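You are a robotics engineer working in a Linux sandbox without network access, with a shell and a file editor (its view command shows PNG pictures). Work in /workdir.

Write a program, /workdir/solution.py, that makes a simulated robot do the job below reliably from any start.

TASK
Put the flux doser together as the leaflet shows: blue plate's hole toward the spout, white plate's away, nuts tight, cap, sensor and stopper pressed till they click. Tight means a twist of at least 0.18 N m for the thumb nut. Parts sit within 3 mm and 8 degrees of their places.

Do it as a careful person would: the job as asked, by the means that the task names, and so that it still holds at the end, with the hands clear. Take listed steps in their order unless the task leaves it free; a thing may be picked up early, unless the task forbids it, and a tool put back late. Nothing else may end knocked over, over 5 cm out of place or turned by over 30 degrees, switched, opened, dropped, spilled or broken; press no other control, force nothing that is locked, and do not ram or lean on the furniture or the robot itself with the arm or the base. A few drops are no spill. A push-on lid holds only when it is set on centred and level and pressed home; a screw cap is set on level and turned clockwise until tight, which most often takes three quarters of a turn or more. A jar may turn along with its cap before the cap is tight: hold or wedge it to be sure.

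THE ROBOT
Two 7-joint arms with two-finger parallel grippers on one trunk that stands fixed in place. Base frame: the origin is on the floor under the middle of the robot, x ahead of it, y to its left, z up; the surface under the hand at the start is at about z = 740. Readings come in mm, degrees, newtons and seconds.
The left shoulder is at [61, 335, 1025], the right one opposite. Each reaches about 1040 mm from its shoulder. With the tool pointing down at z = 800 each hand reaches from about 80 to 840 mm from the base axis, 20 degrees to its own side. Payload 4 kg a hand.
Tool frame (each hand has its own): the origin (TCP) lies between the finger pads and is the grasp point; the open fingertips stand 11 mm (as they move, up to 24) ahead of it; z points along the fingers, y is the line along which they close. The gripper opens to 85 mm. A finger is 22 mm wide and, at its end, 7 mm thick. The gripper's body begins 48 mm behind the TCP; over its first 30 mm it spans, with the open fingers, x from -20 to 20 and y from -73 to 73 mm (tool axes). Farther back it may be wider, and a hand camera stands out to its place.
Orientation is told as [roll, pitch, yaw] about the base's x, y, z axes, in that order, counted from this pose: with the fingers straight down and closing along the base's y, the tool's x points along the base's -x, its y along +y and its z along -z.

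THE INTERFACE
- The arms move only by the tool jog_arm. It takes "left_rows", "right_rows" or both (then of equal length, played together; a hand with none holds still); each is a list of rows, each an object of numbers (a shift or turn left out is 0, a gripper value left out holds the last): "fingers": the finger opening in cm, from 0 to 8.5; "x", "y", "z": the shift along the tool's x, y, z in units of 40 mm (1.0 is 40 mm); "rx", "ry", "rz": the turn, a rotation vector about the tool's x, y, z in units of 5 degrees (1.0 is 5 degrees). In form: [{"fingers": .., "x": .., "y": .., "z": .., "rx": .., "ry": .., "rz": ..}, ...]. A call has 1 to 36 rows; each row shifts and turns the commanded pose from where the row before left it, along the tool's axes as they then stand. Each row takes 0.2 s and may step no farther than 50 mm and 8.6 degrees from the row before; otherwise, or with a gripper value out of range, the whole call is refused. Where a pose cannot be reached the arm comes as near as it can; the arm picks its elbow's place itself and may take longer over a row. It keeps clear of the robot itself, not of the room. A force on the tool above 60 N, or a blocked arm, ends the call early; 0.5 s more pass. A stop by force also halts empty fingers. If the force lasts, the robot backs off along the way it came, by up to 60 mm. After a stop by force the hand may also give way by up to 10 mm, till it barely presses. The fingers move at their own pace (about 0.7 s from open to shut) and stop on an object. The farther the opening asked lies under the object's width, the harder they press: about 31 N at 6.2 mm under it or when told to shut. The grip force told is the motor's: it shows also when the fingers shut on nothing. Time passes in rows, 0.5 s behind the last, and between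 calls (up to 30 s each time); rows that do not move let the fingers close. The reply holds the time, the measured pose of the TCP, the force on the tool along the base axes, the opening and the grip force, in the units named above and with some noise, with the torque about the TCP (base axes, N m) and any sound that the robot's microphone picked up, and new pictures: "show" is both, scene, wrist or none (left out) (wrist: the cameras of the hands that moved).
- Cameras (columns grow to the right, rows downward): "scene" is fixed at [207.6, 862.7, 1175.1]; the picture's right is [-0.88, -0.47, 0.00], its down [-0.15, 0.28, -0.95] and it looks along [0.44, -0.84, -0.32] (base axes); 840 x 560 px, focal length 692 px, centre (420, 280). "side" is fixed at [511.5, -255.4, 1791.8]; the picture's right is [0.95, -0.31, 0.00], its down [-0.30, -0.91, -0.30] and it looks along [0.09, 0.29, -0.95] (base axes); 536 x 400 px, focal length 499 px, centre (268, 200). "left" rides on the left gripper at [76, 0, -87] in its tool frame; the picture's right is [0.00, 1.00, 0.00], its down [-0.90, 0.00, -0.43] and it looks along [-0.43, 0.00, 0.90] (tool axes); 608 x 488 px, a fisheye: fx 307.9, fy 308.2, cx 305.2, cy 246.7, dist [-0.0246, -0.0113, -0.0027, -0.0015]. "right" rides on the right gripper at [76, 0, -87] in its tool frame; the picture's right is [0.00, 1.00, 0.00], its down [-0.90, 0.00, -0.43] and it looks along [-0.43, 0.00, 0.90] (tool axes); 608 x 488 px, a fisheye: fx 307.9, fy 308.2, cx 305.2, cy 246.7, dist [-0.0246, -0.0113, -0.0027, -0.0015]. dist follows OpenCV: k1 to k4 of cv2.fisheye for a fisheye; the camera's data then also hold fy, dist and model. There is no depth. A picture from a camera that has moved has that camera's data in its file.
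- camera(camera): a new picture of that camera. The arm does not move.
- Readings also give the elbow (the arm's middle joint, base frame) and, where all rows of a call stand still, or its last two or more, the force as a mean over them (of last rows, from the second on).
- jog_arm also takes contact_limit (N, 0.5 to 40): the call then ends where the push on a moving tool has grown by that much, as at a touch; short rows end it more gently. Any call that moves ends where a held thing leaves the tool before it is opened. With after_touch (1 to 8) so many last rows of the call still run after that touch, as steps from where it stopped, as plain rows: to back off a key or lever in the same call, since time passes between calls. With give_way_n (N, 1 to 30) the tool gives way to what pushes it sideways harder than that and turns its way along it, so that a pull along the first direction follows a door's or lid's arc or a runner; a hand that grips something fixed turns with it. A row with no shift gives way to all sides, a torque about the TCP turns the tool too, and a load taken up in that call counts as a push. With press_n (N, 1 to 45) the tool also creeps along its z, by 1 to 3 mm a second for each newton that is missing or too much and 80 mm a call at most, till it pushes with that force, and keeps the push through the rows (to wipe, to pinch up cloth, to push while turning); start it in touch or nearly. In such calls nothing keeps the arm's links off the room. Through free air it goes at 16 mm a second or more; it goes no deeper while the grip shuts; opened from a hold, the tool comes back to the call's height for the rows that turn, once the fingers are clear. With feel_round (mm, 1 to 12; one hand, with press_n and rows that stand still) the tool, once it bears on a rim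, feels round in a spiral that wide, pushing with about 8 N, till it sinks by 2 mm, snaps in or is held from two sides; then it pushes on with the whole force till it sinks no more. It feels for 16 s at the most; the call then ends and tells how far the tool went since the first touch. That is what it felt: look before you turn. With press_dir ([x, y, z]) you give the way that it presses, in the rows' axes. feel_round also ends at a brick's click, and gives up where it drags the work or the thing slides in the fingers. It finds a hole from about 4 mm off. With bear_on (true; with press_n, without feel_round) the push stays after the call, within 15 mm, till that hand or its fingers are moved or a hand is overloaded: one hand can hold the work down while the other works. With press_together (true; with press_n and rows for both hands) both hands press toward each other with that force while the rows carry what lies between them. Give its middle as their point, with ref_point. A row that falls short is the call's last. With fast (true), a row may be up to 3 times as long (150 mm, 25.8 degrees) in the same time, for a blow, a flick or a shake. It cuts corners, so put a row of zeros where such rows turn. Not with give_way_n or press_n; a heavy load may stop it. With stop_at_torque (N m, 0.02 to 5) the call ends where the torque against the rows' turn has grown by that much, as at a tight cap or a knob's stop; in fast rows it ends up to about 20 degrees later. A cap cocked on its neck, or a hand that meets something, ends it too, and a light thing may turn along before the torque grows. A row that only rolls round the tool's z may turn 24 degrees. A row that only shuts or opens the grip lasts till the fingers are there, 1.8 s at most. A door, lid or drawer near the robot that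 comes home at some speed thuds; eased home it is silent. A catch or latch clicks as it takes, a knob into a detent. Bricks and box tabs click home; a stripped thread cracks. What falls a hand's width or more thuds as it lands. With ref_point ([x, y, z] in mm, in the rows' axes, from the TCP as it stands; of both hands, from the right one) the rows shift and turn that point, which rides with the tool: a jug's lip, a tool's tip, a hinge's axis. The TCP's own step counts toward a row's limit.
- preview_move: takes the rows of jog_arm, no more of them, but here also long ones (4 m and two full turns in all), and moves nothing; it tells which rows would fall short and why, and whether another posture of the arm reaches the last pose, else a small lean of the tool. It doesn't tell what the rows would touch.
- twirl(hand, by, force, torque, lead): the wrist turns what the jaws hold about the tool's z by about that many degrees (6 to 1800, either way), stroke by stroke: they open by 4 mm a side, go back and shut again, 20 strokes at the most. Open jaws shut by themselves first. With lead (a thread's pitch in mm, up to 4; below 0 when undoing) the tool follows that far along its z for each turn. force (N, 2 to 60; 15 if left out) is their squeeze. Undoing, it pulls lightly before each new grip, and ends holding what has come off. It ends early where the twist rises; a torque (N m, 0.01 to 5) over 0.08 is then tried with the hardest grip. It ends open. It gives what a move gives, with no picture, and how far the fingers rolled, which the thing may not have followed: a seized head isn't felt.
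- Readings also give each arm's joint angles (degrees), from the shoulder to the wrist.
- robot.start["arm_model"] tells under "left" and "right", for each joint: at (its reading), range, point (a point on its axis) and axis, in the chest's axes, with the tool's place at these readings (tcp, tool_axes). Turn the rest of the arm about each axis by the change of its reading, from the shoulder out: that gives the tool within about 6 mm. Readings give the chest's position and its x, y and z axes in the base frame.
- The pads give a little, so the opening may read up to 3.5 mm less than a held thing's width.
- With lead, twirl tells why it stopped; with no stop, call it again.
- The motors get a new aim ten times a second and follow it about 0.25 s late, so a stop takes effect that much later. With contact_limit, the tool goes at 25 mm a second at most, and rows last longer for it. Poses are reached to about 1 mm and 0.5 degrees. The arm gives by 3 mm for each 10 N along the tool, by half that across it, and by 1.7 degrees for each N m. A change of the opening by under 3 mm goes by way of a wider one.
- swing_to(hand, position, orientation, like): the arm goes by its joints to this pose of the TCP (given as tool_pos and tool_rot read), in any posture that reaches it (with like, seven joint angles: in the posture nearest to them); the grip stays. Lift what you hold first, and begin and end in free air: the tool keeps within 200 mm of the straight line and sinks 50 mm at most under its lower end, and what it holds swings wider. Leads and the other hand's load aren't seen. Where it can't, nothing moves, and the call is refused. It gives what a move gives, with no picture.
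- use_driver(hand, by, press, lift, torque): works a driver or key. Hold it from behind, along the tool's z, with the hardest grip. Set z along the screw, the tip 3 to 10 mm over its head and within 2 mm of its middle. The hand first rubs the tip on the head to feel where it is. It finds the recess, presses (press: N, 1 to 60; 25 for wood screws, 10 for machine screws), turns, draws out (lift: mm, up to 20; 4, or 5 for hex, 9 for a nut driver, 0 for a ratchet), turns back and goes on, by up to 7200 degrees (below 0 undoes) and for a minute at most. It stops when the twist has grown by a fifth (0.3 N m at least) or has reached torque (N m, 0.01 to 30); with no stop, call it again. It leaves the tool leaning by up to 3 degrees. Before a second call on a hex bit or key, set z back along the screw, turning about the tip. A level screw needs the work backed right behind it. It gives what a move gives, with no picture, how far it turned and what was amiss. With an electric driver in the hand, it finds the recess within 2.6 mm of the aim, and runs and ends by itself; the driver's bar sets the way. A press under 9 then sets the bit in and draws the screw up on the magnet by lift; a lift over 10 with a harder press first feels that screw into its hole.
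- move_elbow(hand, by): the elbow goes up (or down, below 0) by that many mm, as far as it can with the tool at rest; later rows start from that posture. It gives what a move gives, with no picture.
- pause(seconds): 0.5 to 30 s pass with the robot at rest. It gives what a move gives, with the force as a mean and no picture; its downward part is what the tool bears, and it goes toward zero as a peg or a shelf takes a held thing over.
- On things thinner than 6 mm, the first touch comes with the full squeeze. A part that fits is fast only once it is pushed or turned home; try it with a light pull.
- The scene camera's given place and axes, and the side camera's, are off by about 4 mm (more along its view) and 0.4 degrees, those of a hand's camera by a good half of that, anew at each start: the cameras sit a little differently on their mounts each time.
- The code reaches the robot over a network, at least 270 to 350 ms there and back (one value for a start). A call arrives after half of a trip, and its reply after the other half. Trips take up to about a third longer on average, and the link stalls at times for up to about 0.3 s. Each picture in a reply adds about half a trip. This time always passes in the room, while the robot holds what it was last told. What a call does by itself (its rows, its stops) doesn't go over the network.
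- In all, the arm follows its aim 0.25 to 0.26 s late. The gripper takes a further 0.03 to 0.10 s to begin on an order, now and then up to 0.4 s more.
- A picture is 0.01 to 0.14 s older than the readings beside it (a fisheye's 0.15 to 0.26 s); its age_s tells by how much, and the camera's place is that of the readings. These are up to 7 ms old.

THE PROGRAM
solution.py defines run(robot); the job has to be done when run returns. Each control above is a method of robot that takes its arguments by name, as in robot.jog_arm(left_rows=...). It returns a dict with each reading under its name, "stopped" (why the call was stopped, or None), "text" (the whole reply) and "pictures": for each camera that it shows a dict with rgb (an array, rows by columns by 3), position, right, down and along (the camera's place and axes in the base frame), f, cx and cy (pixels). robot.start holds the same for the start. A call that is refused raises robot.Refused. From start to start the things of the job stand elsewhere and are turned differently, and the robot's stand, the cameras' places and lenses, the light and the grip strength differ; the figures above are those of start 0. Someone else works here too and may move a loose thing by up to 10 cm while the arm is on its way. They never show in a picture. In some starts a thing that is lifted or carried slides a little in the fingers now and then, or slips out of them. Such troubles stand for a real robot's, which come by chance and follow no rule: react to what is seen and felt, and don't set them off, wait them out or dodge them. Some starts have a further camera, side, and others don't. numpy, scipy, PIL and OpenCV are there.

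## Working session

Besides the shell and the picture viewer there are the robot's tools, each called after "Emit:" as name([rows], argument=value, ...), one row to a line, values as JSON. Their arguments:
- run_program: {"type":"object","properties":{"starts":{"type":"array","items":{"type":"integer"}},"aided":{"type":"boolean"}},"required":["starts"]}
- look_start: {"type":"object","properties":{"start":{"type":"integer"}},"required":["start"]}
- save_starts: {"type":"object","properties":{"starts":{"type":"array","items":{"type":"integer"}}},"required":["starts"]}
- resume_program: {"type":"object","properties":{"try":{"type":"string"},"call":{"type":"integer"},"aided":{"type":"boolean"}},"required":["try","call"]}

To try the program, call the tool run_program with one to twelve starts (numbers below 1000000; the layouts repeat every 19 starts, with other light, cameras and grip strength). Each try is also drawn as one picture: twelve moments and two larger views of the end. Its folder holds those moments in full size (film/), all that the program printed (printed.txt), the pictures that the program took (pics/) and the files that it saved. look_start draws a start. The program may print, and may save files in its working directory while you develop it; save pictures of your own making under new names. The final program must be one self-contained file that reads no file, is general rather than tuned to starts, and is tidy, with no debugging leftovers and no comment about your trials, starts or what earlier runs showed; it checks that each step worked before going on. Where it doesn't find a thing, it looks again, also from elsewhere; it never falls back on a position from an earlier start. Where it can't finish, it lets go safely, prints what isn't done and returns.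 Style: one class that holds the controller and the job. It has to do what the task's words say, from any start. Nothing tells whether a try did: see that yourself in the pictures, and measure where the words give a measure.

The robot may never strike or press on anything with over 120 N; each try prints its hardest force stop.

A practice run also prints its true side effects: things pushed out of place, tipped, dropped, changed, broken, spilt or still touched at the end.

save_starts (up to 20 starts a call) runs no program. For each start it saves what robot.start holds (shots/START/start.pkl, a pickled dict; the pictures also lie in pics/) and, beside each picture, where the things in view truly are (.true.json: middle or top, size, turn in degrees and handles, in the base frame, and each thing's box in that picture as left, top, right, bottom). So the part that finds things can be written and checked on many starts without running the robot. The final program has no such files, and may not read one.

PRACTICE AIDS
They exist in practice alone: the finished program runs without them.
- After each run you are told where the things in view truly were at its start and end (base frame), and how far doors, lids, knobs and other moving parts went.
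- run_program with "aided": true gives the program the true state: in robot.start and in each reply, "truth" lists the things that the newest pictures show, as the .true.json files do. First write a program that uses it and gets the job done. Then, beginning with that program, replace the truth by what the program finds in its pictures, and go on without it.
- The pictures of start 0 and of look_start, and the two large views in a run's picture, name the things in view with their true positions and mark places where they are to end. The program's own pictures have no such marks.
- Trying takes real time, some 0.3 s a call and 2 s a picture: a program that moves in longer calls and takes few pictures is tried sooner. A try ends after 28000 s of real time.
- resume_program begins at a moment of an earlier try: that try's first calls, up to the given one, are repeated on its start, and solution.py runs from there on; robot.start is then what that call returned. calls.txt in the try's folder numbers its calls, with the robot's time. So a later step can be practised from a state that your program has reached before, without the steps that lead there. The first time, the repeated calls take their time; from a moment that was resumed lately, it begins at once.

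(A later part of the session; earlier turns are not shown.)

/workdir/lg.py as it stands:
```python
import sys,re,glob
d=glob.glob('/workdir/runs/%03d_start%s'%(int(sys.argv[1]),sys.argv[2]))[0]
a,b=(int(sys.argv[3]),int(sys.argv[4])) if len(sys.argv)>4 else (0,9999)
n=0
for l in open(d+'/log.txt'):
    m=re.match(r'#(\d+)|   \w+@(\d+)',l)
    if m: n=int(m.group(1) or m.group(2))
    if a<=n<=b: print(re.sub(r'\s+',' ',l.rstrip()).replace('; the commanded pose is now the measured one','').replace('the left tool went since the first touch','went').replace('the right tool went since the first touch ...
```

Emit:
run_program(starts=[53,54,55,56,57,58,59,60,61,62,63,64], aided=true)

```text
start 53: the program ran to its end; ended at 601 s after 191 calls; force stops 5, the hardest at 88 N; side effects: none; picture: runs/014_start53/film.png
truly, at the start (base frame, mm): doser drive middle [564.0, 94.0, 829.0], turned 92.0 degrees; outlet plate middle [551.0, 252.0, 745.0], turned 87.0 degrees; pocket wheel middle [490.0, 422.0, 746.0], turned -149.0 degrees; wheel housing middle [380.0, 170.0, 746.0], turned 21.0 degrees; inlet plate middle [383.0, 406.0, 748.0], turned 80.0 degrees; stirrer middle [479.0, 257.0, 748.0], turned -128.0 degrees; barrel middle [680.0, 115.0, 767.0], turned 140.0 degrees; bottle holder middle [571.0, -179.0, 747.0], turned 178.0 degrees; shaft cap middle [760.0, 345.0, 747.0], turned -102.0 degrees; thumb nut middle [451.0, -115.0, 748.0], turned -35.0 degrees; thumb nut middle [357.0, 50.0, 748.0], turned -86.0 degrees; level sensor middle [648.0, 258.0, 769.0], turned 50.0 degrees; dust stopper middle [428.0, -11.0, 755.0], turned 151.0 degrees; mask middle [533.0, 520.0, 748.0], turned -90.0 degrees; mask middle [623.0, 515.0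, 748.0], turned -90.0 degrees
truly, at the end (base frame, mm): doser drive middle [564.0, 94.0, 829.0], turned 92.0 degrees; outlet plate middle [551.0, 252.0, 745.0], turned 87.0 degrees; pocket wheel middle [490.0, 422.0, 746.0], turned -149.0 degrees; wheel housing middle [380.0, 165.0, 746.0], turned 30.0 degrees; inlet plate middle [383.0, 406.0, 748.0], turned 80.0 degrees; stirrer middle [479.0, 257.0, 748.0], turned -128.0 degrees; barrel middle [680.0, 115.0, 767.0], turned 140.0 degrees; bottle holder middle [572.0, -179.0, 747.0], turned 178.0 degrees; shaft cap middle [438.0, -2.0, 748.0], turned 109.0 degrees; thumb nut middle [430.0, -97.0, 751.0], turned 123.0 degrees; thumb nut middle [357.0, 50.0, 748.0], turned -86.0 degrees; level sensor middle [525.0, -210.0, 749.0], turned 31.0 degrees; dust stopper middle [679.0, 254.0, 752.0], turned 72.0 degrees; mask middle [533.0, 520.0, 748.0], turned -90.0 degrees; mask middle [523.0, 605.0, 748.0], turned -90.0 degrees; mask middle [623.0, 515.0, 748.0], turned -90.0 degrees
scenario
sensor True
Trouble: the fingers missed the stopper.
Trouble: the fingers missed the stopper.
Trouble: the stopper lies differently than it seemed.
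Trouble: the stopper lies differently than it seemed.
stopper False
first nut True
Trouble: the left hand was held up on its way.
Trouble: the left hand was held up on its way.
Trouble: the left hand was held up on its way.
cap False
Trouble: the right hand was held up on its way.
Trouble: the right hand was held up on its way.
Trouble: the right hand was held up on its way.
Trouble: the right hand was held up on its way.
Trouble: the right hand was held up on its way.
barrel True
Trouble: the right hand was held up on its way.
Trouble: the right hand was held up on its way.
Trouble: the right hand was held up on its way.
Trouble: the right hand was held up on its way.
Trouble: the right hand was held up on its way.
stirrer True
Trouble: the right hand was held up on its way.
Trouble: the right hand was held up on its way.
Trouble: the right hand was held up on its way.
Trouble: the right hand was held up on its way.
Trouble: the right hand was held up on its way.

start 54: the program ran to its end; ended at 571 s after 184 calls; force stops 8, the hardest at 86 N; side effects: none; picture: runs/014_start54/film.png
truly, at the start (base frame, mm): doser drive middle [537.0, 137.0, 829.0], turned 88.0 degrees; outlet plate middle [432.0, -37.0, 745.0], turned 141.0 degrees; pocket wheel middle [480.0, 302.0, 746.0], turned 159.0 degrees; wheel housing middle [658.0, 83.0, 746.0], turned -93.0 degrees; inlet plate middle [754.0, 102.0, 748.0], turned 116.0 degrees; stirrer middle [913.0, 334.0, 748.0], turned -171.0 degrees; barrel middle [699.0, -196.0, 767.0], turned 53.0 degrees; bottle holder middle [599.0, -117.0, 747.0], turned 92.0 degrees; shaft cap middle [794.0, 234.0, 747.0], turned -69.0 degrees; thumb nut middle [746.0, -279.0, 748.0], turned -85.0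 degrees; thumb nut middle [667.0, -325.0, 748.0], turned -119.0 degrees; level sensor middle [430.0, -179.0, 769.0], turned -145.0 degrees; dust stopper middle [524.0, -47.0, 755.0], turned -2.0 degrees
truly, at the end (base frame, mm): doser drive middle [537.0, 137.0, 829.0], turned 88.0 degrees; outlet plate middle [432.0, -37.0, 745.0], turned 141.0 degrees; pocket wheel middle [480.0, 302.0, 746.0], turned 159.0 degrees; wheel housing middle [680.0, 300.0, 746.0], turned -90.0 degrees; inlet plate middle [754.0, 102.0, 748.0], turned 116.0 degrees; stirrer middle [415.0, -243.0, 754.0], turned 155.0 degrees; barrel middle [699.0, -196.0, 767.0], turned 53.0 degrees; bottle holder middle [599.0, -117.0, 747.0], turned 92.0 degrees; shaft cap middle [794.0, 234.0, 747.0], turned -69.0 degrees; thumb nut middle [746.0, -279.0, 748.0], turned -85.0 degrees; thumb nut middle [667.0, -325.0, 748.0], turned -119.0 degrees; level sensor middle [428.0, -179.0, 769.0], turned -144.0 degrees; dust stopper middle [524.0, -47.0, 755.0], turned -2.0 degrees; mask middle [583.0, 470.0, 748.0], turned -90.0 degrees; mask middle [573.0, 555.0, 748.0], turned -90.0 degrees; mask middle [673.0, 465.0, 748.0], turned -90.0 degrees
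scenario
Trouble: the right hand was held up on its way.
Trouble: the right hand was held up on its way.
Trouble: the right hand was held up on its way.
Trouble: the right hand was held up on its way.
Trouble: the right hand was held up on its way.
Trouble: the right hand was held up on its way.
Trouble: the right hand was held up on its way.
Trouble: the right hand was held up on its way.
Trouble: the right hand was held up on its way.
sensor False
Trouble: the right hand was held up on its way.
Trouble: the right hand was held up on its way.
Trouble: the right hand was held up on its way.
Trouble: the right hand was held up on its way.
Trouble: the right hand was held up on its way.
stopper True
Trouble: the right hand was held up on its way.
Trouble: the right hand was held up on its way.
Trouble: the right hand was held up on its way.
Trouble: the right hand was held up on its way.
Trouble: the right hand was held up on its way.
first nut True
Trouble: the right hand was held up on its way.
Trouble: the right hand was held up on its way.
Trouble: the right hand was held up on its way.
Trouble: the right hand was held up on its way.
Trouble: the right hand was held up on its way.
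cap True
Trouble: the right hand was held up on its way.
Trouble: the right hand was held up on its way.
Trouble: the right hand was held up on its way.
Trouble: the right hand was held up on its way.
Trouble: the right hand was held up on its way.
barrel True
Trouble: the right hand was held up on its way.
Trouble: the right hand was held up on its way.
Trouble: the right hand was held up on its way.
Trouble: the stirrer is not where it was.
Trouble: the stirrer is not where it was.
Trouble: the stirrer is not where it was.
Trouble: the stirrer is not where it was.
stirrer True

start 55: the program ran to its end; ended at 656 s after 214 calls; force stops 7, the hardest at 98 N; side effects: none; picture: runs/014_start55/film.png
truly, at the start (base frame, mm): doser drive middle [563.0, -27.0, 829.0], turned -110.0 degrees; outlet plate middle [620.0, 150.0, 745.0], turned -50.0 degrees; pocket wheel middle [428.0, 19.0, 746.0], turned -53.0 degrees; wheel housing middle [335.0, 159.0, 746.0], turned 104.0 degrees; inlet plate middle [767.0, 288.0, 748.0], turned 47.0 degrees; stirrer middle [705.0, -31.0, 748.0], turned -34.0 degrees; barrel middle [344.0, -228.0, 767.0], turned 31.0 degrees; bottle holder middle [693.0, -326.0, 747.0], turned 140.0 degrees; shaft cap middle [626.0, 301.0, 747.0], turned 126.0 degrees; thumb nut middle [405.0, -74.0, 748.0], turned 143.0 degrees; thumb nut middle [452.0, -210.0, 748.0], turned -116.0 degrees; level sensor middle [551.0, -165.0, 769.0], turned 35.0 degrees; dust stopper middle [515.0, -388.0, 755.0], turned -43.0 degrees
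truly, at the end (base frame, mm): doser drive middle [563.0, -27.0, 829.0], turned -110.0 degrees; outlet plate middle [620.0, 150.0, 745.0], turned -50.0 degrees; pocket wheel middle [428.0, 19.0, 746.0], turned -53.0 degrees; wheel housing middle [381.0, 164.0, 746.0], turned 105.0 degrees; inlet plate middle [767.0, 288.0, 748.0], turned 47.0 degrees; stirrer middle [705.0, -31.0, 748.0], turned -34.0 degrees; barrel middle [344.0, -228.0, 767.0], turned 31.0 degrees; bottle holder middle [693.0, -326.0, 747.0], turned 140.0 degrees; shaft cap middle [540.0, 335.0, 747.0], turned 151.0 degrees; thumb nut middle [405.0, -75.0, 748.0], turned 149.0 degrees; thumb nut middle [452.0, -210.0, 748.0], turned -116.0 degrees; level sensor middle [514.0, -165.0, 769.0], turned 134.0 degrees; dust stopper middle [395.0, -150.0, 755.0], turned 162.0 degrees; mask middle [506.0, 415.0, 748.0], turned -80.0 degrees; mask middle [524.0, 522.0, 748.0], turned -94.0 degrees; mask middle [623.0, 415.0, 748.0], turned -90.0 degrees
scenario
Trouble: the sensor slipped out of the fingers.
Trouble: the left hand was held up on its way.
Trouble: the left hand was held up on its way.
Trouble: the left hand was held up on its way.
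Trouble: the left hand was held up on its way.
Trouble: the left hand was held up on its way.
Trouble: the left hand was held up on its way.
Trouble: the left hand was held up on its way.
sensor True
solution.py:1387: UserWarning: Gimbal lock detected. Setting third angle to zero since it is not possible to uniquely determine all angles.
  A.pick(name, g)
stopper True
Trouble: the left hand was held up on its way.
Trouble: the left hand was held up on its way.
Trouble: the left hand was held up on its way.
Trouble: the left hand was held up on its way.
Trouble: the left hand was held up on its way.
Trouble: the left hand was held up on its way.
Trouble: the left hand was held up on its way.
Trouble: the left hand was held up on its way.
first nut True
Trouble: the fingers missed the cap.
Trouble: the left hand was held up on its way.
Trouble: the left hand was held up on its way.
Trouble: the left hand was held up on its way.
Trouble: the left hand was held up on its way.
Trouble: the left hand was held up on its way.
Trouble: the left hand was held up on its way.
Trouble: the left hand was held up on its way.
Trouble: the left hand was held up on its way.
cap False
Trouble: the left hand was held up on its way.
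Trouble: the left hand was held up on its way.
Trouble: the left hand was held up on its way.
Trouble: the left hand was held up on its way.
Trouble: the left hand was held up on its way.
barrel True
Trouble: the left hand was held up on its way.
Trouble: the left hand was held up on its way.
Trouble: the left hand was held up on its way.
Trouble: the left hand was held up on its way.
Trouble: the left hand was held up on its way.
stirrer True
Trouble: the left hand was held up on its way.
Trouble: the left hand was held up on its way.
Trouble: the left hand was held up on its way.
Trouble: the left hand was held up on its way.
Trouble: the left hand was held up on its way.

start 56: the program ran to its end; ended at 591 s after 180 calls; force stops 0; side effects: none; picture: runs/014_start56/film.png
truly, at the start (base frame, mm): doser drive middle [563.0, 95.0, 829.0], turned -90.0 degrees; outlet plate middle [537.0, 298.0, 745.0], turned -156.0 degrees; pocket wheel middle [627.0, 422.0, 746.0], turned -167.0 degrees; wheel housing middle [483.0, 403.0, 746.0], turned -8.0 degrees; inlet plate middle [669.0, 273.0, 748.0], turned -74.0 degrees; stirrer middle [682.0, 172.0, 748.0], turned -12.0 degrees; barrel middle [635.0, -214.0, 767.0], turned -141.0 degrees; bottle holder middle [402.0, 90.0, 747.0], turned 147.0 degrees; shaft cap middle [830.0, 342.0, 747.0], turned -86.0 degrees; thumb nut middle [545.0, -141.0, 748.0], turned 67.0 degrees; thumb nut middle [613.0, -47.0, 748.0], turned -161.0 degrees; level sensor middle [675.0, 46.0, 769.0], turned -122.0 degrees; dust stopper middle [744.0, 88.0, 755.0], turned 1.0 degrees; mask middle [533.0, 520.0, 748.0], turned -90.0 degrees; mask middle [623.0, 515.0, 748.0], turned -90.0 degrees; parts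 block middle [733.0, -65.0, 749.0], turned -90.0 degrees
truly, at the end (base frame, mm): doser drive middle [563.0, 95.0, 829.0], turned -90.0 degrees; outlet plate middle [537.0, 298.0, 745.0], turned -156.0 degrees; pocket wheel middle [627.0, 422.0, 746.0], turned -167.0 degrees; wheel housing middle [380.0, 270.0, 746.0], turned -15.0 degrees; inlet plate middle [669.0, 273.0, 748.0], turned -74.0 degrees; stirrer middle [512.0, -8.0, 748.0], turned -118.0 degrees; barrel middle [626.0, -201.0, 766.0], turned -80.0 degrees; bottle holder middle [402.0, 90.0, 747.0], turned 147.0 degrees; shaft cap middle [476.0, -77.0, 748.0], turned -158.0 degrees; thumb nut middle [545.0, -141.0, 748.0], turned 67.0 degrees; thumb nut middle [442.0, -90.0, 753.0], turned -116.0 degrees; level sensor middle [409.0, -256.0, 769.0], turned 13.0 degrees; dust stopper middle [482.0, -140.0, 752.0], turned 63.0 degrees; flux doser leaflet middle [882.0, 95.0, 873.0], turned -90.0 degrees; parts block middle [733.0, -65.0, 749.0], turned -90.0 degrees; mask middle [623.0, 515.0, 748.0], turned -90.0 degrees
scenario
sensor True
Trouble: the fingers missed the stopper.
Trouble: the fingers missed the stopper.
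Trouble: the fingers missed the stopper.
Trouble: the fingers missed the stopper.
Trouble: the fingers missed the stopper.
stopper False
first nut True
Trouble: the left hand was held up on its way.
Trouble: the left hand was held up on its way.
Trouble: the left hand was held up on its way.
Trouble: the left hand was held up on its way.
Trouble: the left hand was held up on its way.
cap False
Trouble: the barrel is not where it was.
barrel True
Trouble: the stirrer is not where it was.
Trouble: the stirrer slipped out of the fingers.
Traceback (most recent call last):
  File "solution.py", line 1404, in run
    A.persist(partial(topple, A, name, 60))
    ~~~~~~~~~^^^^^^^^^^^^^^^^^^^^^^^^^^^^^^
  File "solution.py", line 1356, in persist
    t = _time.process_time(); r = Assembler.persist(s, step)
                                  ~~~~~~~~~~~~~~~~~^^^^^^^^^
  File "solution.py", line 1256, in persist
    if step():
       ~~~~^^
  File "solution.py", line 1370, in topple
    A.pick(name, g)
    ~~~~~~^^^^^^^^^
  File "solution.py", line 1352, in pick
    log('== pick', name, round(g.cost, 1), g.hand, t6(g.grip), 'at', g.pose[:3, 3], 'tilt %d' % tilt_of(g.pose), *([] if g.place is None else ['to', g.place[:3, 3], 'tilt %d' % tilt_of(g.place)])); return Assembler.pick(s, name, g)
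                               ^^^^^^
AttributeError: 'NoneType' object has no attribute 'cost'

start 57: the program ran to its end; ended at 812 s after 261 calls; force stops 0; side effects: none; picture: runs/014_start57/film.png
truly, at the start (base frame, mm): doser drive middle [619.0, -35.0, 829.0], turned 101.0 degrees; outlet plate middle [800.0, 396.0, 745.0], turned -27.0 degrees; pocket wheel middle [588.0, 371.0, 746.0], turned -35.0 degrees; wheel housing middle [649.0, 125.0, 746.0], turned 158.0 degrees; inlet plate middle [670.0, 268.0, 748.0], turned -138.0 degrees; stirrer middle [552.0, 291.0, 748.0], turned 84.0 degrees; barrel middle [832.0, -194.0, 767.0], turned -150.0 degrees; bottle holder middle [352.0, -153.0, 747.0], turned 80.0 degrees; shaft cap middle [512.0, 368.0, 747.0], turned 17.0 degrees; thumb nut middle [557.0, 148.0, 748.0], turned -83.0 degrees; thumb nut middle [626.0, -285.0, 748.0], turned -135.0 degrees; level sensor middle [458.0, -66.0, 769.0], turned 21.0 degrees; dust stopper middle [600.0, -174.0, 755.0], turned 46.0 degrees
truly, at the end (base frame, mm): doser drive middle [618.0, -35.0, 829.0], turned 102.0 degrees; outlet plate middle [800.0, 396.0, 745.0], turned -27.0 degrees; pocket wheel middle [588.0, 371.0, 746.0], turned -35.0 degrees; wheel housing middle [440.0, 90.0, 746.0], turned 135.0 degrees; inlet plate middle [670.0, 268.0, 748.0], turned -138.0 degrees; stirrer middle [733.0, 83.0, 748.0], turned -16.0 degrees; barrel middle [723.0, -213.0, 767.0], turned -161.0 degrees; bottle holder middle [352.0, -153.0, 747.0], turned 80.0 degrees; shaft cap middle [590.0, 94.0, 748.0], turned 107.0 degrees; thumb nut middle [557.0, 148.0, 748.0], turned -83.0 degrees; thumb nut middle [483.0, -134.0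, 753.0], turned -180.0 degrees; level sensor middle [530.0, -225.0, 769.0], turned -60.0 degrees; dust stopper middle [447.0, 475.0, 752.0], turned 145.0 degrees; mask middle [533.0, 520.0, 748.0], turned -90.0 degrees; mask middle [523.0, 605.0, 748.0], turned -90.0 degrees; mask middle [623.0, 515.0, 748.0], turned -90.0 degrees
scenario
sensor True
Trouble: the fingers missed the stopper.
Trouble: the fingers missed the stopper.
Trouble: the fingers missed the stopper.
Trouble: the fingers missed the stopper.
stopper False
first nut True
Trouble: the fingers missed the cap.
cap False
barrel True
Trouble: the stirrer slipped out of the fingers.
stirrer True

start 58: the program ran to its end; ended at 4798 s after 883 calls; force stops 0; side effects: none; picture: runs/014_start58/film.png
truly, at the start (base frame, mm): doser drive middle [491.0, -133.0, 829.0], turned 59.0 degrees; outlet plate middle [404.0, 67.0, 745.0], turned 73.0 degrees; pocket wheel middle [490.0, 108.0, 746.0], turned 119.0 degrees; wheel housing middle [831.0, 229.0, 746.0], turned -60.0 degrees; inlet plate middle [701.0, 110.0, 748.0], turned -94.0 degrees; stirrer middle [541.0, 41.0, 748.0], turned -85.0 degrees; barrel middle [429.0, -436.0, 767.0], turned -17.0 degrees; bottle holder middle [695.0, -415.0, 747.0], turned -143.0 degrees; shaft cap middle [676.0, 214.0, 747.0], turned -99.0 degrees; thumb nut middle [633.0, -208.0, 748.0], turned 72.0 degrees; thumb nut middle [347.0, -253.0, 748.0], turned 59.0 degrees; level sensor middle [349.0, -329.0, 769.0], turned 59.0 degrees; dust stopper middle [592.0, 7.0, 755.0], turned -88.0 degrees
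truly, at the end (base frame, mm): doser drive middle [491.0, -134.0, 829.0], turned 59.0 degrees; outlet plate middle [491.0, -133.0, 807.0], turned 59.0 degrees; wheel housing middle [491.0, -134.0, 818.0], turned -121.0 degrees; inlet plate middle [491.0, -134.0, 832.0], turned 59.0 degrees; stirrer middle [491.0, -133.0, 842.0], turned -121.0 degrees; barrel middle [492.0, -134.0, 862.0], turned 27.0 degrees; bottle holder middle [478.0, -126.0, 897.0], turned 59.0 degrees; shaft cap middle [491.0, -134.0, 858.0], turned -174.0 degrees; thumb nut middle [514.0, -95.0, 915.0], turned 178.0 degrees; thumb nut middle [468.0, -172.0, 911.0], turned 128.0 degrees; level sensor middle [349.0, -329.0, 769.0], turned 59.0 degrees; dust stopper middle [592.0, 7.0, 755.0], turned -88.0 degrees; mask middle [523.0, 405.0, 748.0], turned -90.0 degrees; mask middle [533.0, 320.0, 748.0], turned -90.0 degrees; mask middle [613.0, 400.0, 748.0], turned -90.0 degrees; mask middle [623.0, 315.0, 748.0], turned -90.0 degrees
Trouble: the holder does not come level.
Trouble: the holder does not come level.
Trouble: the holder does not come level.
Trouble: the holder does not come level.
Trouble: the holder does not come level.
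Trouble: the holder does not come level.
Trouble: the holder does not come level.
Trouble: the holder does not come level.
Trouble: the holder does not come level.
Trouble: the holder does not come level.
Trouble: the holder does not come level.
Trouble: the holder does not come level.
Trouble: the holder does not come level.
Trouble: the holder does not come level.
Not done: tightening the nuts, mounting the stopper, mounting the sensor.

start 59: the program ran to its end; ended at 850 s after 195 calls; force stops 0; side effects: none; picture: runs/014_start59/film.png
truly, at the start (base frame, mm): doser drive middle [570.0, 103.0, 829.0], turned -89.0 degrees; outlet plate middle [425.0, 59.0, 745.0], turned -9.0 degrees; pocket wheel middle [651.0, 350.0, 746.0], turned -18.0 degrees; wheel housing middle [613.0, -64.0, 746.0], turned 21.0 degrees; inlet plate middle [382.0, 165.0, 748.0], turned -165.0 degrees; stirrer middle [519.0, 283.0, 748.0], turned 112.0 degrees; barrel middle [496.0, -74.0, 767.0], turned 98.0 degrees; bottle holder middle [589.0, -229.0, 747.0], turned -103.0 degrees; shaft cap middle [405.0, 277.0, 747.0], turned -43.0 degrees; thumb nut middle [396.0, -222.0, 748.0], turned -87.0 degrees; thumb nut middle [436.0, -150.0, 748.0], turned -8.0 degrees; level sensor middle [393.0, -118.0, 769.0], turned 152.0 degrees; dust stopper middle [681.0, 143.0, 755.0], turned -41.0 degrees; parts block middle [733.0, -65.0, 749.0], turned -90.0 degrees
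truly, at the end (base frame, mm): doser drive middle [570.0, 103.0, 829.0], turned -89.0 degrees; outlet plate middle [569.0, 102.0, 807.0], turned -89.0 degrees; pocket wheel middle [569.0, 103.0, 818.0], turned -88.0 degrees; wheel housing middle [569.0, 103.0, 818.0], turned -89.0 degrees; inlet plate middle [570.0, 103.0, 832.0], turned -89.0 degrees; stirrer middle [569.0, 103.0, 842.0], turned 91.0 degrees; barrel middle [570.0, 103.0, 862.0], turned 85.0 degrees; bottle holder middle [588.0, -230.0, 747.0], turned -103.0 degrees; shaft cap middle [570.0, 103.0, 858.0], turned -86.0 degrees; thumb nut middle [396.0, -222.0, 748.0], turned -87.0 degrees; thumb nut middle [436.0, -150.0, 748.0], turned -8.0 degrees; level sensor middle [393.0, -118.0, 769.0], turned 152.0 degrees; dust stopper middle [681.0, 143.0, 755.0], turned -41.0 degrees; mask middle [533.0, 520.0, 748.0], turned -90.0 degrees; mask middle [523.0, 605.0, 748.0], turned -90.0 degrees; mask middle [623.0, 515.0, 748.0], turned -90.0 degrees
Trouble: the fingers missed the blue plate.
Trouble: the drive is not where it was.
Trouble: the drive is nowhere to be seen.
Trouble: the drive is nowhere to be seen.
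Trouble: the drive is nowhere to be seen.
Trouble: the drive is nowhere to be seen.
Trouble: the drive is nowhere to be seen.
Trouble: the drive is nowhere to be seen.
Trouble: the drive is nowhere to be seen.
Trouble: the drive is nowhere to be seen.
Trouble: the drive is nowhere to be seen.
Trouble: the drive is nowhere to be seen.
Trouble: the drive is nowhere to be seen.
Trouble: the drive is nowhere to be seen.
Trouble: the drive is nowhere to be seen.
Not done: mounting the holder, mounting the first nut, mounting the second nut, tightening the nuts, mounting the stopper, mounting the sensor.

start 60: the program ran to its end; ended at 825 s after 224 calls; force stops 0; side effects: none; picture: runs/014_start60/film.png
truly, at the start (base frame, mm): doser drive middle [613.0, 17.0, 829.0], turned -19.0 degrees; outlet plate middle [386.0, 114.0, 745.0], turned -168.0 degrees; pocket wheel middle [704.0, 370.0, 746.0], turned 129.0 degrees; wheel housing middle [693.0, 185.0, 746.0], turned -107.0 degrees; inlet plate middle [835.0, 305.0, 748.0], turned 69.0 degrees; stirrer middle [606.0, 211.0, 748.0], turned 35.0 degrees; barrel middle [448.0, -7.0, 767.0], turned 105.0 degrees; bottle holder middle [714.0, -355.0, 747.0], turned -109.0 degrees; shaft cap middle [750.0, -24.0, 747.0], turned 59.0 degrees; thumb nut middle [357.0, -177.0, 748.0], turned 159.0 degrees; thumb nut middle [578.0, -155.0, 748.0], turned -140.0 degrees; level sensor middle [531.0, -335.0, 769.0], turned 169.0 degrees; dust stopper middle [580.0, -101.0, 755.0], turned 132.0 degrees
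truly, at the end (base frame, mm): doser drive middle [613.0, 17.0, 829.0], turned -20.0 degrees; outlet plate middle [613.0, 17.0, 807.0], turned -19.0 degrees; pocket wheel middle [614.0, 17.0, 818.0], turned 70.0 degrees; wheel housing middle [613.0, 16.0, 818.0], turned 161.0 degrees; inlet plate middle [613.0, 17.0, 832.0], turned -20.0 degrees; stirrer middle [614.0, 17.0, 842.0], turned -20.0 degrees; barrel middle [614.0, 17.0, 862.0], turned 115.0 degrees; bottle holder middle [619.0, 31.0, 896.0], turned -20.0 degrees; shaft cap middle [613.0, 17.0, 858.0], turned 41.0 degrees; thumb nut middle [656.0, 2.0, 911.0], turned -173.0 degrees; thumb nut middle [571.0, 32.0, 911.0], turned 123.0 degrees; level sensor middle [628.0, 56.0, 920.0], turned -150.0 degrees; dust stopper middle [614.0, 17.0, 908.0], turned 143.0 degrees; mask middle [533.0, 420.0, 748.0], turned -90.0 degrees; mask middle [523.0, 505.0, 748.0], turned -90.0 degrees; mask middle [623.0, 415.0, 748.0], turned -90.0 degrees
The flux doser is assembled.

start 61: the program ran to its end; ended at 772 s after 252 calls; force stops 2, the hardest at 60 N; side effects: none; picture: runs/014_start61/film.png
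truly, at the start (base frame, mm): doser drive middle [438.0, 36.0, 829.0], turned -11.0 degrees; outlet plate middle [524.0, -98.0, 745.0], turned -15.0 degrees; pocket wheel middle [709.0, -74.0, 746.0], turned -179.0 degrees; wheel housing middle [645.0, 218.0, 746.0], turned -2.0 degrees; inlet plate middle [679.0, 67.0, 748.0], turned 101.0 degrees; stirrer middle [621.0, -80.0, 748.0], turned 5.0 degrees; barrel middle [409.0, -311.0, 767.0], turned -160.0 degrees; bottle holder middle [653.0, -396.0, 747.0], turned -158.0 degrees; shaft cap middle [456.0, 188.0, 747.0], turned 133.0 degrees; thumb nut middle [685.0, -142.0, 748.0], turned 88.0 degrees; thumb nut middle [598.0, -234.0, 748.0], turned -134.0 degrees; level sensor middle [741.0, -137.0, 769.0], turned -108.0 degrees; dust stopper middle [538.0, -225.0, 755.0], turned -136.0 degrees; mask middle [533.0, 320.0, 748.0], turned -90.0 degrees; mask middle [623.0, 315.0, 748.0], turned -90.0 degrees; mask middle [523.0, 405.0, 748.0], turned -90.0 degrees
truly, at the end (base frame, mm): doser drive middle [407.0, 21.0, 829.0], turned -36.0 degrees; outlet plate middle [524.0, -98.0, 745.0], turned -15.0 degrees; pocket wheel middle [709.0, -74.0, 746.0], turned -179.0 degrees; wheel housing middle [724.0, 225.0, 746.0], turned 0.0 degrees; inlet plate middle [679.0, 67.0, 748.0], turned 101.0 degrees; stirrer middle [622.0, -79.0, 748.0], turned 5.0 degrees; barrel middle [410.0, -310.0, 767.0], turned -161.0 degrees; bottle holder middle [653.0, -396.0, 747.0], turned -158.0 degrees; shaft cap middle [531.0, 163.0, 748.0], turned 123.0 degrees; thumb nut middle [685.0, -142.0, 748.0], turned 88.0 degrees; thumb nut middle [595.0, -222.0, 751.0], turned -117.0 degrees; level sensor middle [394.0, 285.0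, 769.0], turned -15.0 degrees; dust stopper middle [338.0, 361.0, 755.0], turned -125.0 degrees; mask middle [523.0, 405.0, 748.0], turned -90.0 degrees; mask middle [533.0, 320.0, 748.0], turned -90.0 degrees; mask middle [613.0, 400.0, 748.0], turned -90.0 degrees
scenario
Trouble: the right hand was held up on its way.
sensor True
Trouble: the fingers missed the stopper.
Trouble: the fingers missed the stopper.
Trouble: the fingers missed the stopper.
Trouble: the fingers missed the stopper.
Trouble: the fingers missed the stopper.
stopper False
first nut True
cap False
Trouble: the right hand was held up on its way.
Trouble: the right hand was held up on its way.
Trouble: the right hand was held up on its way.
Trouble: the right hand was held up on its way.
Trouble: the right hand was held up on its way.
barrel True
Trouble: the right hand was held up on its way.
Trouble: the right hand was held up on its way.
Trouble: the right hand was held up on its way.
Trouble: the right hand was held up on its way.
Trouble: the right hand was held up on its way.
stirrer True

start 62: the program ran to its end; ended at 913 s after 214 calls; force stops 0; side effects: none; picture: runs/014_start62/film.png
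truly, at the start (base frame, mm): doser drive middle [552.0, 27.0, 829.0], turned -159.0 degrees; outlet plate middle [375.0, 158.0, 745.0], turned -62.0 degrees; pocket wheel middle [629.0, 367.0, 746.0], turned -97.0 degrees; wheel housing middle [649.0, 267.0, 746.0], turned -48.0 degrees; inlet plate middle [813.0, 328.0, 748.0], turned 175.0 degrees; stirrer middle [411.0, 282.0, 748.0], turned 34.0 degrees; barrel middle [604.0, -261.0, 767.0], turned -123.0 degrees; bottle holder middle [734.0, -251.0, 747.0], turned -29.0 degrees; shaft cap middle [747.0, 218.0, 747.0], turned 47.0 degrees; thumb nut middle [455.0, -113.0, 748.0], turned 2.0 degrees; thumb nut middle [535.0, -305.0, 748.0], turned -76.0 degrees; level sensor middle [707.0, -28.0, 769.0], turned 37.0 degrees; dust stopper middle [739.0, 18.0, 755.0], turned -18.0 degrees; mask middle [583.0, 470.0, 748.0], turned -90.0 degrees; mask middle [673.0, 465.0, 748.0], turned -90.0 degrees; mask middle [573.0, 555.0, 748.0], turned -90.0 degrees
truly, at the end (base frame, mm): doser drive middle [552.0, 26.0, 829.0], turned -159.0 degrees; outlet plate middle [553.0, 27.0, 807.0], turned -159.0 degrees; pocket wheel middle [552.0, 27.0, 818.0], turned -159.0 degrees; wheel housing middle [552.0, 27.0, 818.0], turned 21.0 degrees; inlet plate middle [552.0, 26.0, 832.0], turned -159.0 degrees; stirrer middle [552.0, 26.0, 842.0], turned 21.0 degrees; barrel middle [552.0, 26.0, 862.0], turned -102.0 degrees; bottle holder middle [557.0, 12.0, 897.0], turned -160.0 degrees; shaft cap middle [552.0, 26.0, 858.0], turned 54.0 degrees; thumb nut middle [510.0, 11.0, 914.0], turned -161.0 degrees; thumb nut middle [594.0, 42.0, 911.0], turned 60.0 degrees; level sensor middle [567.0, -12.0, 921.0], turned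 72.0 degrees; dust stopper middle [552.0, 27.0, 909.0], turned -43.0 degrees; mask middle [583.0, 470.0, 748.0], turned -90.0 degrees; mask middle [573.0, 555.0, 748.0], turned -90.0 degrees; mask middle [673.0, 465.0, 748.0], turned -90.0 degrees
The flux doser is assembled.

start 63: the program ran to its end; ended at 587 s after 171 calls; force stops 4, the hardest at 71 N; side effects: none; picture: runs/014_start63/film.png
truly, at the start (base frame, mm): doser drive middle [603.0, -67.0, 829.0], turned -90.0 degrees; outlet plate middle [618.0, 140.0, 745.0], turned 89.0 degrees; pocket wheel middle [387.0, 32.0, 746.0], turned -72.0 degrees; wheel housing middle [711.0, 101.0, 746.0], turned -66.0 degrees; inlet plate middle [467.0, 278.0, 748.0], turned 82.0 degrees; stirrer middle [751.0, 283.0, 748.0], turned 159.0 degrees; barrel middle [479.0, -108.0, 767.0], turned 63.0 degrees; bottle holder middle [765.0, -386.0, 747.0], turned 124.0 degrees; shaft cap middle [853.0, 256.0, 747.0], turned 36.0 degrees; thumb nut middle [755.0, -73.0, 748.0], turned -46.0 degrees; thumb nut middle [562.0, -199.0, 748.0], turned -66.0 degrees; level sensor middle [699.0, -134.0, 769.0], turned 119.0 degrees; dust stopper middle [723.0, -248.0, 755.0], turned -63.0 degrees
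truly, at the end (base frame, mm): doser drive middle [606.0, -66.0, 829.0], turned -87.0 degrees; outlet plate middle [618.0, 140.0, 745.0], turned 89.0 degrees; pocket wheel middle [387.0, 32.0, 746.0], turned -72.0 degrees; wheel housing middle [485.0, 106.0, 746.0], turned -75.0 degrees; inlet plate middle [467.0, 278.0, 748.0], turned 82.0 degrees; stirrer middle [751.0, 283.0, 748.0], turned 159.0 degrees; barrel middle [507.0, -90.0, 767.0], turned 64.0 degrees; bottle holder middle [765.0, -386.0, 747.0], turned 124.0 degrees; shaft cap middle [381.0, 178.0, 748.0], turned -61.0 degrees; thumb nut middle [517.0, 1.0, 751.0], turned 1.0 degrees; thumb nut middle [600.0, -200.0, 748.0], turned -15.0 degrees; level sensor middle [467.0, -228.0, 749.0], turned 125.0 degrees; dust stopper middle [673.0, -255.0, 755.0], turned -88.0 degrees; mask middle [573.0, 455.0, 748.0], turned -90.0 degrees; mask middle [583.0, 370.0, 748.0], turned -90.0 degrees; parts block middle [783.0, -215.0, 749.0], turned -90.0 degrees
scenario
sensor True
stopper True
first nut True
Trouble: the cap lies differently than it seemed.
Trouble: the right hand was held up on its way.
cap False
Trouble: the right hand was held up on its way.
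Trouble: the right hand was held up on its way.
Trouble: the right hand was held up on its way.
Trouble: the right hand was held up on its way.
Trouble: the right hand was held up on its way.
barrel True
Trouble: the right hand was held up on its way.
Trouble: the right hand was held up on its way.
Trouble: the right hand was held up on its way.
Trouble: the right hand was held up on its way.
Trouble: the right hand was held up on its way.
stirrer True
Trouble: the right hand was held up on its way.
Trouble: the right hand was held up on its way.
Trouble: the right hand was held up on its way.
Trouble: the right hand was held up on its way.
Trouble: the right hand was held up on its way.

start 64: the program ran to its end; ended at 838 s after 209 calls; force stops 0; side effects: none; picture: runs/014_start64/film.png
truly, at the start (base frame, mm): doser drive middle [548.0, 30.0, 829.0], turned 22.0 degrees; outlet plate middle [490.0, 359.0, 745.0], turned -153.0 degrees; pocket wheel middle [446.0, 214.0, 746.0], turned 155.0 degrees; wheel housing middle [682.0, 246.0, 746.0], turned -98.0 degrees; inlet plate middle [764.0, 243.0, 748.0], turned -84.0 degrees; stirrer middle [778.0, 376.0, 748.0], turned 10.0 degrees; barrel middle [605.0, -296.0, 767.0], turned -135.0 degrees; bottle holder middle [515.0, -191.0, 747.0], turned -7.0 degrees; shaft cap middle [596.0, 228.0, 747.0], turned 36.0 degrees; thumb nut middle [638.0, -142.0, 748.0], turned -64.0 degrees; thumb nut middle [481.0, -334.0, 748.0], turned -169.0 degrees; level sensor middle [695.0, -4.0, 769.0], turned 112.0 degrees; dust stopper middle [738.0, -289.0, 755.0], turned -152.0 degrees
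truly, at the end (base frame, mm): doser drive middle [548.0, 30.0, 829.0], turned 22.0 degrees; outlet plate middle [548.0, 30.0, 807.0], turned 22.0 degrees; pocket wheel middle [548.0, 30.0, 818.0], turned 112.0 degrees; wheel housing middle [548.0, 30.0, 818.0], turned 22.0 degrees; inlet plate middle [548.0, 30.0, 832.0], turned 22.0 degrees; stirrer middle [548.0, 30.0, 842.0], turned 22.0 degrees; barrel middle [548.0, 31.0, 862.0], turned -98.0 degrees; bottle holder middle [542.0, 44.0, 896.0], turned 22.0 degrees; shaft cap middle [548.0, 30.0, 858.0], turned 44.0 degrees; thumb nut middle [506.0, 13.0, 911.0], turned -120.0 degrees; thumb nut middle [590.0, 47.0, 911.0], turned -168.0 degrees; level sensor middle [533.0, 69.0, 920.0], turned 149.0 degrees; dust stopper middle [548.0, 30.0, 908.0], turned -115.0 degrees; mask middle [583.0, 470.0, 748.0], turned -90.0 degrees; mask middle [573.0, 555.0, 748.0], turned -90.0 degrees; mask middle [673.0, 465.0, 748.0], turned -90.0 degrees
The flux doser is assembled.
```

```bash
cd /workdir
grep -n "CHECKPOINT" runs/014_start58/log.txt | tr '\n' ';'; echo; python3 lg.py 14 58 146 225 | cut -c1-190
```

```text
39:CHECKPOINT survey True 44 cpu 43;54:CHECKPOINT blue plate True 54 cpu 1;68:CHECKPOINT wheel True 63 cpu 1;93:CHECKPOINT housing True 82 cpu 3;108:CHECKPOINT white plate True 92 cpu 1;124:CHECKPOINT stirrer True 103 cpu 5;140:CHECKPOINT cap True 114 cpu 6;155:CHECKPOINT barrel True 124 cpu 2;169:CHECKPOINT holder True 133 cpu 1;186:CHECKPOINT first nut True 145 cpu 2;209:CHECKPOINT second nut True 163 cpu 18;984:CHECKPOINT tighten_nuts False 881 cpu 1451;987:CHECKPOINT withdraw True 883 cpu 0;
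#146 457 jog r rows=14 346.4 -253.4 833.8 / 0.0 -0.2 -164.9 w43.6
 close@147 [ 0.07 -0.26] 0.0 score 0.75 TRUE second nut off [-0.6 0. -0.4] tilt 0
#148 461 jog r rows=8 imit=5 347.5 -251.7 769.7 / -0.1 -0.2 -164.9 w43.6
#149 463 jog r rows=1 347.7 -251.6 769.9 / -0.1 -0.1 -164.9 w25.3
#150 466 jog r rows=12 470.5 -172.9 962.0 / -0.1 0.2 -165.5 w25.3
 held@151 moved [-0.31 0.83 -0.06] [ 0. -0. -0.] shares 0.65 0.65 TRUE second nut off [-1.1 0.8 -0.6] tilt 1 own tilt 0.3
 drive@151 True [-0.22 0.37] 0.12 shares 0.45 0.48 off [-0.4 0.8
 home [ 469.17 -171.67 932.84 -0.1 -0.1 -165.3 ]
#152 477 jog r rows=7 imit=7 469.3 -171.8 939.2 / -0.1 0.2 -165.4 F 2.1 1.8 -0.9 T -0.1 0.04 0.01 w25.3 TOUCH 7
#153 479 jog r rows=4 469.2 -173.6 937.3 / 0.1 -0.3 -165.4 w36.2
#154 483 jog r rows=7 468.4 -172.1 936.6 / -0.1 0.2 -24.5 w36.2
#155 488 jog r rows=12 rque=0.12 468.1 -171.9 937.8 / -0.3 -0.2 100.5 F 2.2 1.1 0.9 T 0.02 -0.1 -0.06 w26.3
#156 492 jog r rows=10 469.5 -172.3 936.7 / -0.1 0.0 -47.8 w36.5
#157 496 jog r rows=11 rque=0.12 468.2 -172.4 936.0 / -0.5 -0.1 100.5 F 2.5 -0.8 -0.1 T -0.02 -0.04 -0.04 w26.1
#158 500 jog r rows=10 468.1 -172.6 937.1 / 0.1 -0.1 -47.6 w36.3
#159 503 jog r rows=11 rque=0.12 468.4 -172.0 934.5 / 0.0 -0.1 100.5 w26.1
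#160 507 jog r rows=10 467.8 -172.7 936.1 / 0.2 0.0 -47.8 w36.4
#161 511 jog r rows=11 rque=0.12 469.1 -171.9 934.2 / -0.1 0.0 -165.3 w26.0 stopped in row 8 (right hand): the torque grew by the amount asked
#162 513 jog r rows=4 469.2 -172.4 960.0 / -0.1 0.0 -165.2 w36.4
 drive@163 True [ 0.09 -0.32] 0.03 shares 0.46 0.46 off [-0.5 1.1
 seated@163 0.76 col 0.56 TRUE second nut off [-0.8 0.9 3.6] tilt 0
CHECKPOINT second nut True 163 cpu 18
#164 525 jog r rows=3 468.3 -172.6 968.0 / 0.0 -0.1 -158.2 w36.4
 drive@165 True [0.05 0.52] -0.10 shares 0.53 0.53 off [-0.6 0.6
#166 529 jog r rows=5 imit=6 469.6 -173.6 933.6 / 0.0 -0.1 -158.2 w36.4
#167 594 twi r by=900 rque=0.26 lead=1.0 468.1 -172.2 931.9 / 0.1 -0.4 21.8 w38.7 fingers rolled: 900.0 | strokes: 6
#168 655 twi r by=900 rque=0.26 lead=1.0 468.1 -171.7 929.1 / -0.3 -0.1 -17.7 w38.7 fingers rolled: 760.0 | strokes: 5
#169 680 twi r by=900 rque=0.26 lead=1.0 468.3 -171.8 928.7 / 0.0 0.4 106.3 w39.1 fingers rolled: 96.0 | strokes: 3 | stopped: the twist at the wrist rose to the torque asked for
#170 682 jog r rows=5 467.8 -171.8 964.9 / 0.0 0.4 106.3 w49.4
#171 687 jog r rows=19 515.3 -94.6 968.8 / 0.2 -0.2 -151.7 w38.0
 drive@172 True [-0.02 -0.53] -0.06 shares 0.47 0.47 off [-0.5 1.1
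#173 700 jog r rows=5 imit=6 514.7 -95.8 933.1 / 0.2 -0.2 -151.8 w38.0
#174 715 twi r by=900 rque=0.26 lead=1.0 514.1 -94.8 933.5 / -0.5 -0.1 167.8 w38.0 fingers rolled: 35.0 | strokes: 2 | stopped: the twist at the wrist rose to the torque asked for
#175 717 jog r rows=5 513.3 -95.4 965.1 / -0.6 0.0 167.9 w47.8
 drive@176 True [-0.97 0.39] 0.06 shares 0.43 0.47 off [0.4 0.7 1.
 holder tilt -4.14 TRUE holder off [ 0.8 -0.1 2.1] tilt 4 TRUE first nut off [ 0.6 -0. 5.6] tilt 0 TRUE second nut off [ 0.2 0.5 -1.4] tilt 0
#177 730 jog r rows=10 468.2 -172.1 967.3 / -0.1 0.1 -158.5 w38.1
 drive@178 True [ 1.22 -0.21] -0.11 shares 0.49 0.49 off [-0.8 0.9
#179 742 jog r rows=5 imit=6 469.7 -172.0 933.4 / 0.0 0.0 -158.5 w38.1
#180 754 twi r by=-528.4462236060708 rque=0.26 lead=-1.0 469.8 -171.3 934.0 / 0.0 0.1 -154.5 w38.4 fingers rolled: -1.0 | strokes: 2 | stopped: the twist at the wrist rose to the torque aske
#181 756 jog r rows=5 469.9 -171.8 965.1 / 0.0 0.1 -154.5 w48.6
#182 759 jog r rows=8 514.6 -93.9 968.7 / -0.1 -0.2 -152.0 w38.3
 drive@183 True [-0.05 -0.56] 0.12 shares 0.47 0.48 off [-0.7 1.5
#184 774 jog r rows=5 imit=6 514.4 -95.8 932.3 / -0.1 0.2 -152.0 w38.3
#185 793 twi r by=900 rque=0.26 lead=1.0 513.3 -94.9 933.2 / -0.3 0.1 -170.9 w38.0 fingers rolled: 73.0 | strokes: 2 | stopped: the twist at the wrist rose to the torque asked for
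#186 795 jog r rows=5 514.3 -94.4 965.6 / -0.3 0.2 -170.9 w48.2
#187 798 jog r rows=8 467.2 -173.3 966.6 / -0.1 -0.3 -158.3 w38.2
 drive@188 True [0.29 0.88] 0.02 shares 0.49 0.49 off [-1. 0.6
#189 809 jog r rows=4 imit=6 469.6 -172.2 932.2 / 0.3 0.1 -158.3 w38.2
#190 821 twi r by=900 rque=0.26 lead=1.0 469.3 -171.6 932.8 / 0.2 0.1 -160.6 w38.3 fingers rolled: 2.0 | strokes: 2 | stopped: the twist at the wrist rose to the torque asked for
#191 823 jog r rows=5 468.7 -170.7 964.1 / 0.2 0.2 -160.6 w48.3
 drive@192 True [-0.06 0.07] 0.13 shares 0.48 0.48 off [-1. 0.6
 holder tilt -3.84 TRUE holder off [-0.6 -0.3 2.1] tilt 4 TRUE first nut off [-0.7 -0.3 5.6] tilt 0 TRUE second nut off [-1.2 0.4 -1.4] tilt 0
#193 836 jog r rows=4 470.1 -173.3 968.2 / -0.3 0.0 -158.3 w38.5
 drive@194 True [ 0.16 -0.18] -0.02 shares 0.47 0.48 off [-1.1 0.7
#195 849 jog r rows=5 imit=6 469.3 -174.1 933.7 / 0.2 0.0 -158.3 w38.5
#196 861 twi r by=-505.8719621036135 rque=0.26 lead=-1.0 468.5 -172.0 934.7 / -0.1 0.0 -152.0 w38.5 fingers rolled: -1.0 | strokes: 2 | stopped: the twist at the wrist rose to the torque ask
#197 863 jog r rows=5 469.1 -172.6 964.8 / -0.1 0.0 -152.0 w48.3
#198 866 jog r rows=8 514.8 -93.6 968.0 / -0.1 0.0 -152.0 w38.4
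 drive@199 True [-0.62 -0.7 ] -0.08 shares 0.47 0.47 off [-0.5 1.4
#200 877 jog r rows=5 imit=6 513.1 -95.6 932.3 / -0.1 0.0 -152.0 w38.4
#201 892 twi r by=900 rque=0.26 lead=1.0 514.3 -94.7 933.2 / 0.1 -0.2 -133.5 w38.4 fingers rolled: 37.0 | strokes: 2 | stopped: the twist at the wrist rose to the torque asked for
#202 894 jog r rows=5 514.2 -94.0 965.1 / 0.2 -0.2 -133.5 w48.5
#203 897 jog r rows=9 469.8 -173.0 968.3 / 0.1 0.1 -158.3 w38.3
 drive@204 True [0.44 0.55] 0.02 shares 0.48 0.48 off [-0.9 0.9
#205 912 jog r rows=5 imit=6 468.6 -174.0 932.3 / 0.1 0.0 -158.3 w38.3
#206 923 twi r by=900 rque=0.26 lead=1.0 468.0 -172.5 932.6 / -0.1 0.0 -160.6 w38.8 fingers rolled: 0.0 | strokes: 2 | stopped: the twist at the wrist rose to the torque asked for
#207 925 jog r rows=5 467.6 -172.4 964.9 / -0.1 0.0 -160.6 w48.8
 drive@208 True [0.1 0.18] 0.07 shares 0.48 0.48 off [-1. 0.7
 holder tilt -3.81 TRUE holder off [-0.7 -0.1 2.1] tilt 4 TRUE first nut off [-0.8 -0.1 5.6] tilt 0 TRUE second nut off [-1.3 0.5 -1.4] tilt 0
#209 938 jog r rows=4 470.2 -172.5 967.7 / 0.0 0.0 -158.2 w37.5
 drive@210 True [-0.06 0.13] -0.06 shares 0.49 0.49 off [-1. 0.6
#211 952 jog r rows=5 imit=6 468.7 -173.1 932.9 / -0.1 0.0 -158.2 w37.5
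#212 964 twi r by=-503.2673392172075 rque=0.26 lead=-1.0 469.0 -171.8 933.0 / -0.2 0.0 -149.5 w38.3 fingers rolled: -2.0 | strokes: 2 | stopped: the twist at the wrist rose to the torque ask
#213 966 jog r rows=5 468.4 -171.9 964.9 / -0.2 0.0 -149.5 w48.1
!! Trouble: the holder does not come level.
#214 968 jog r rows=4 469.3 -172.7 990.0 / -0.2 0.1 -149.5 w58.5
#215 973 jog r rows=17 504.4 -160.1 964.6 / 0.1 -0.1 -65.0 w85.3
 drive@216 True [0.63 0.17] -0.78 shares 0.41 0.45 off [-1.6 0.4
#217 990 jog r rows=18 469.4 -171.4 968.8 / -0.2 0.0 -158.2 w38.0
 drive@218 True [-0.62 -0.24] 0.68 shares 0.5 0.51 off [-1. 0.6
#219 1003 jog r rows=5 imit=6 469.2 -172.1 933.4 / 0.3 -0.1 -158.2 w38.0
#220 1014 twi r by=900 rque=0.26 lead=1.0 469.0 -171.9 933.7 / 0.2 -0.1 -161.0 w39.0 fingers rolled: 2.0 | strokes: 2 | stopped: the twist at the wrist rose to the torque asked for
#221 1016 jog r rows=5 469.2 -171.6 965.2 / 0.2 -0.1 -161.0 w48.8
#222 1019 jog r rows=8 513.7 -94.7 966.8 / 0.1 -0.2 -152.2 w37.3
 drive@223 True [-0.44 -0.55] -0.03 shares 0.48 0.48 off [-0.5 1.2
#224 1032 jog r rows=4 imit=6 514.3 -96.3 932.9 / 0.1 -0.2 -152.2 w37.3
#225 1057 twi r by=900 rque=0.26 lead=1.0 514.4 -94.8 933.2 / -0.3 -0.1 107.2 w37.9 fingers rolled: 68.0 | strokes: 4 | stopped: the twist at the wrist rose to the torque asked for
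```

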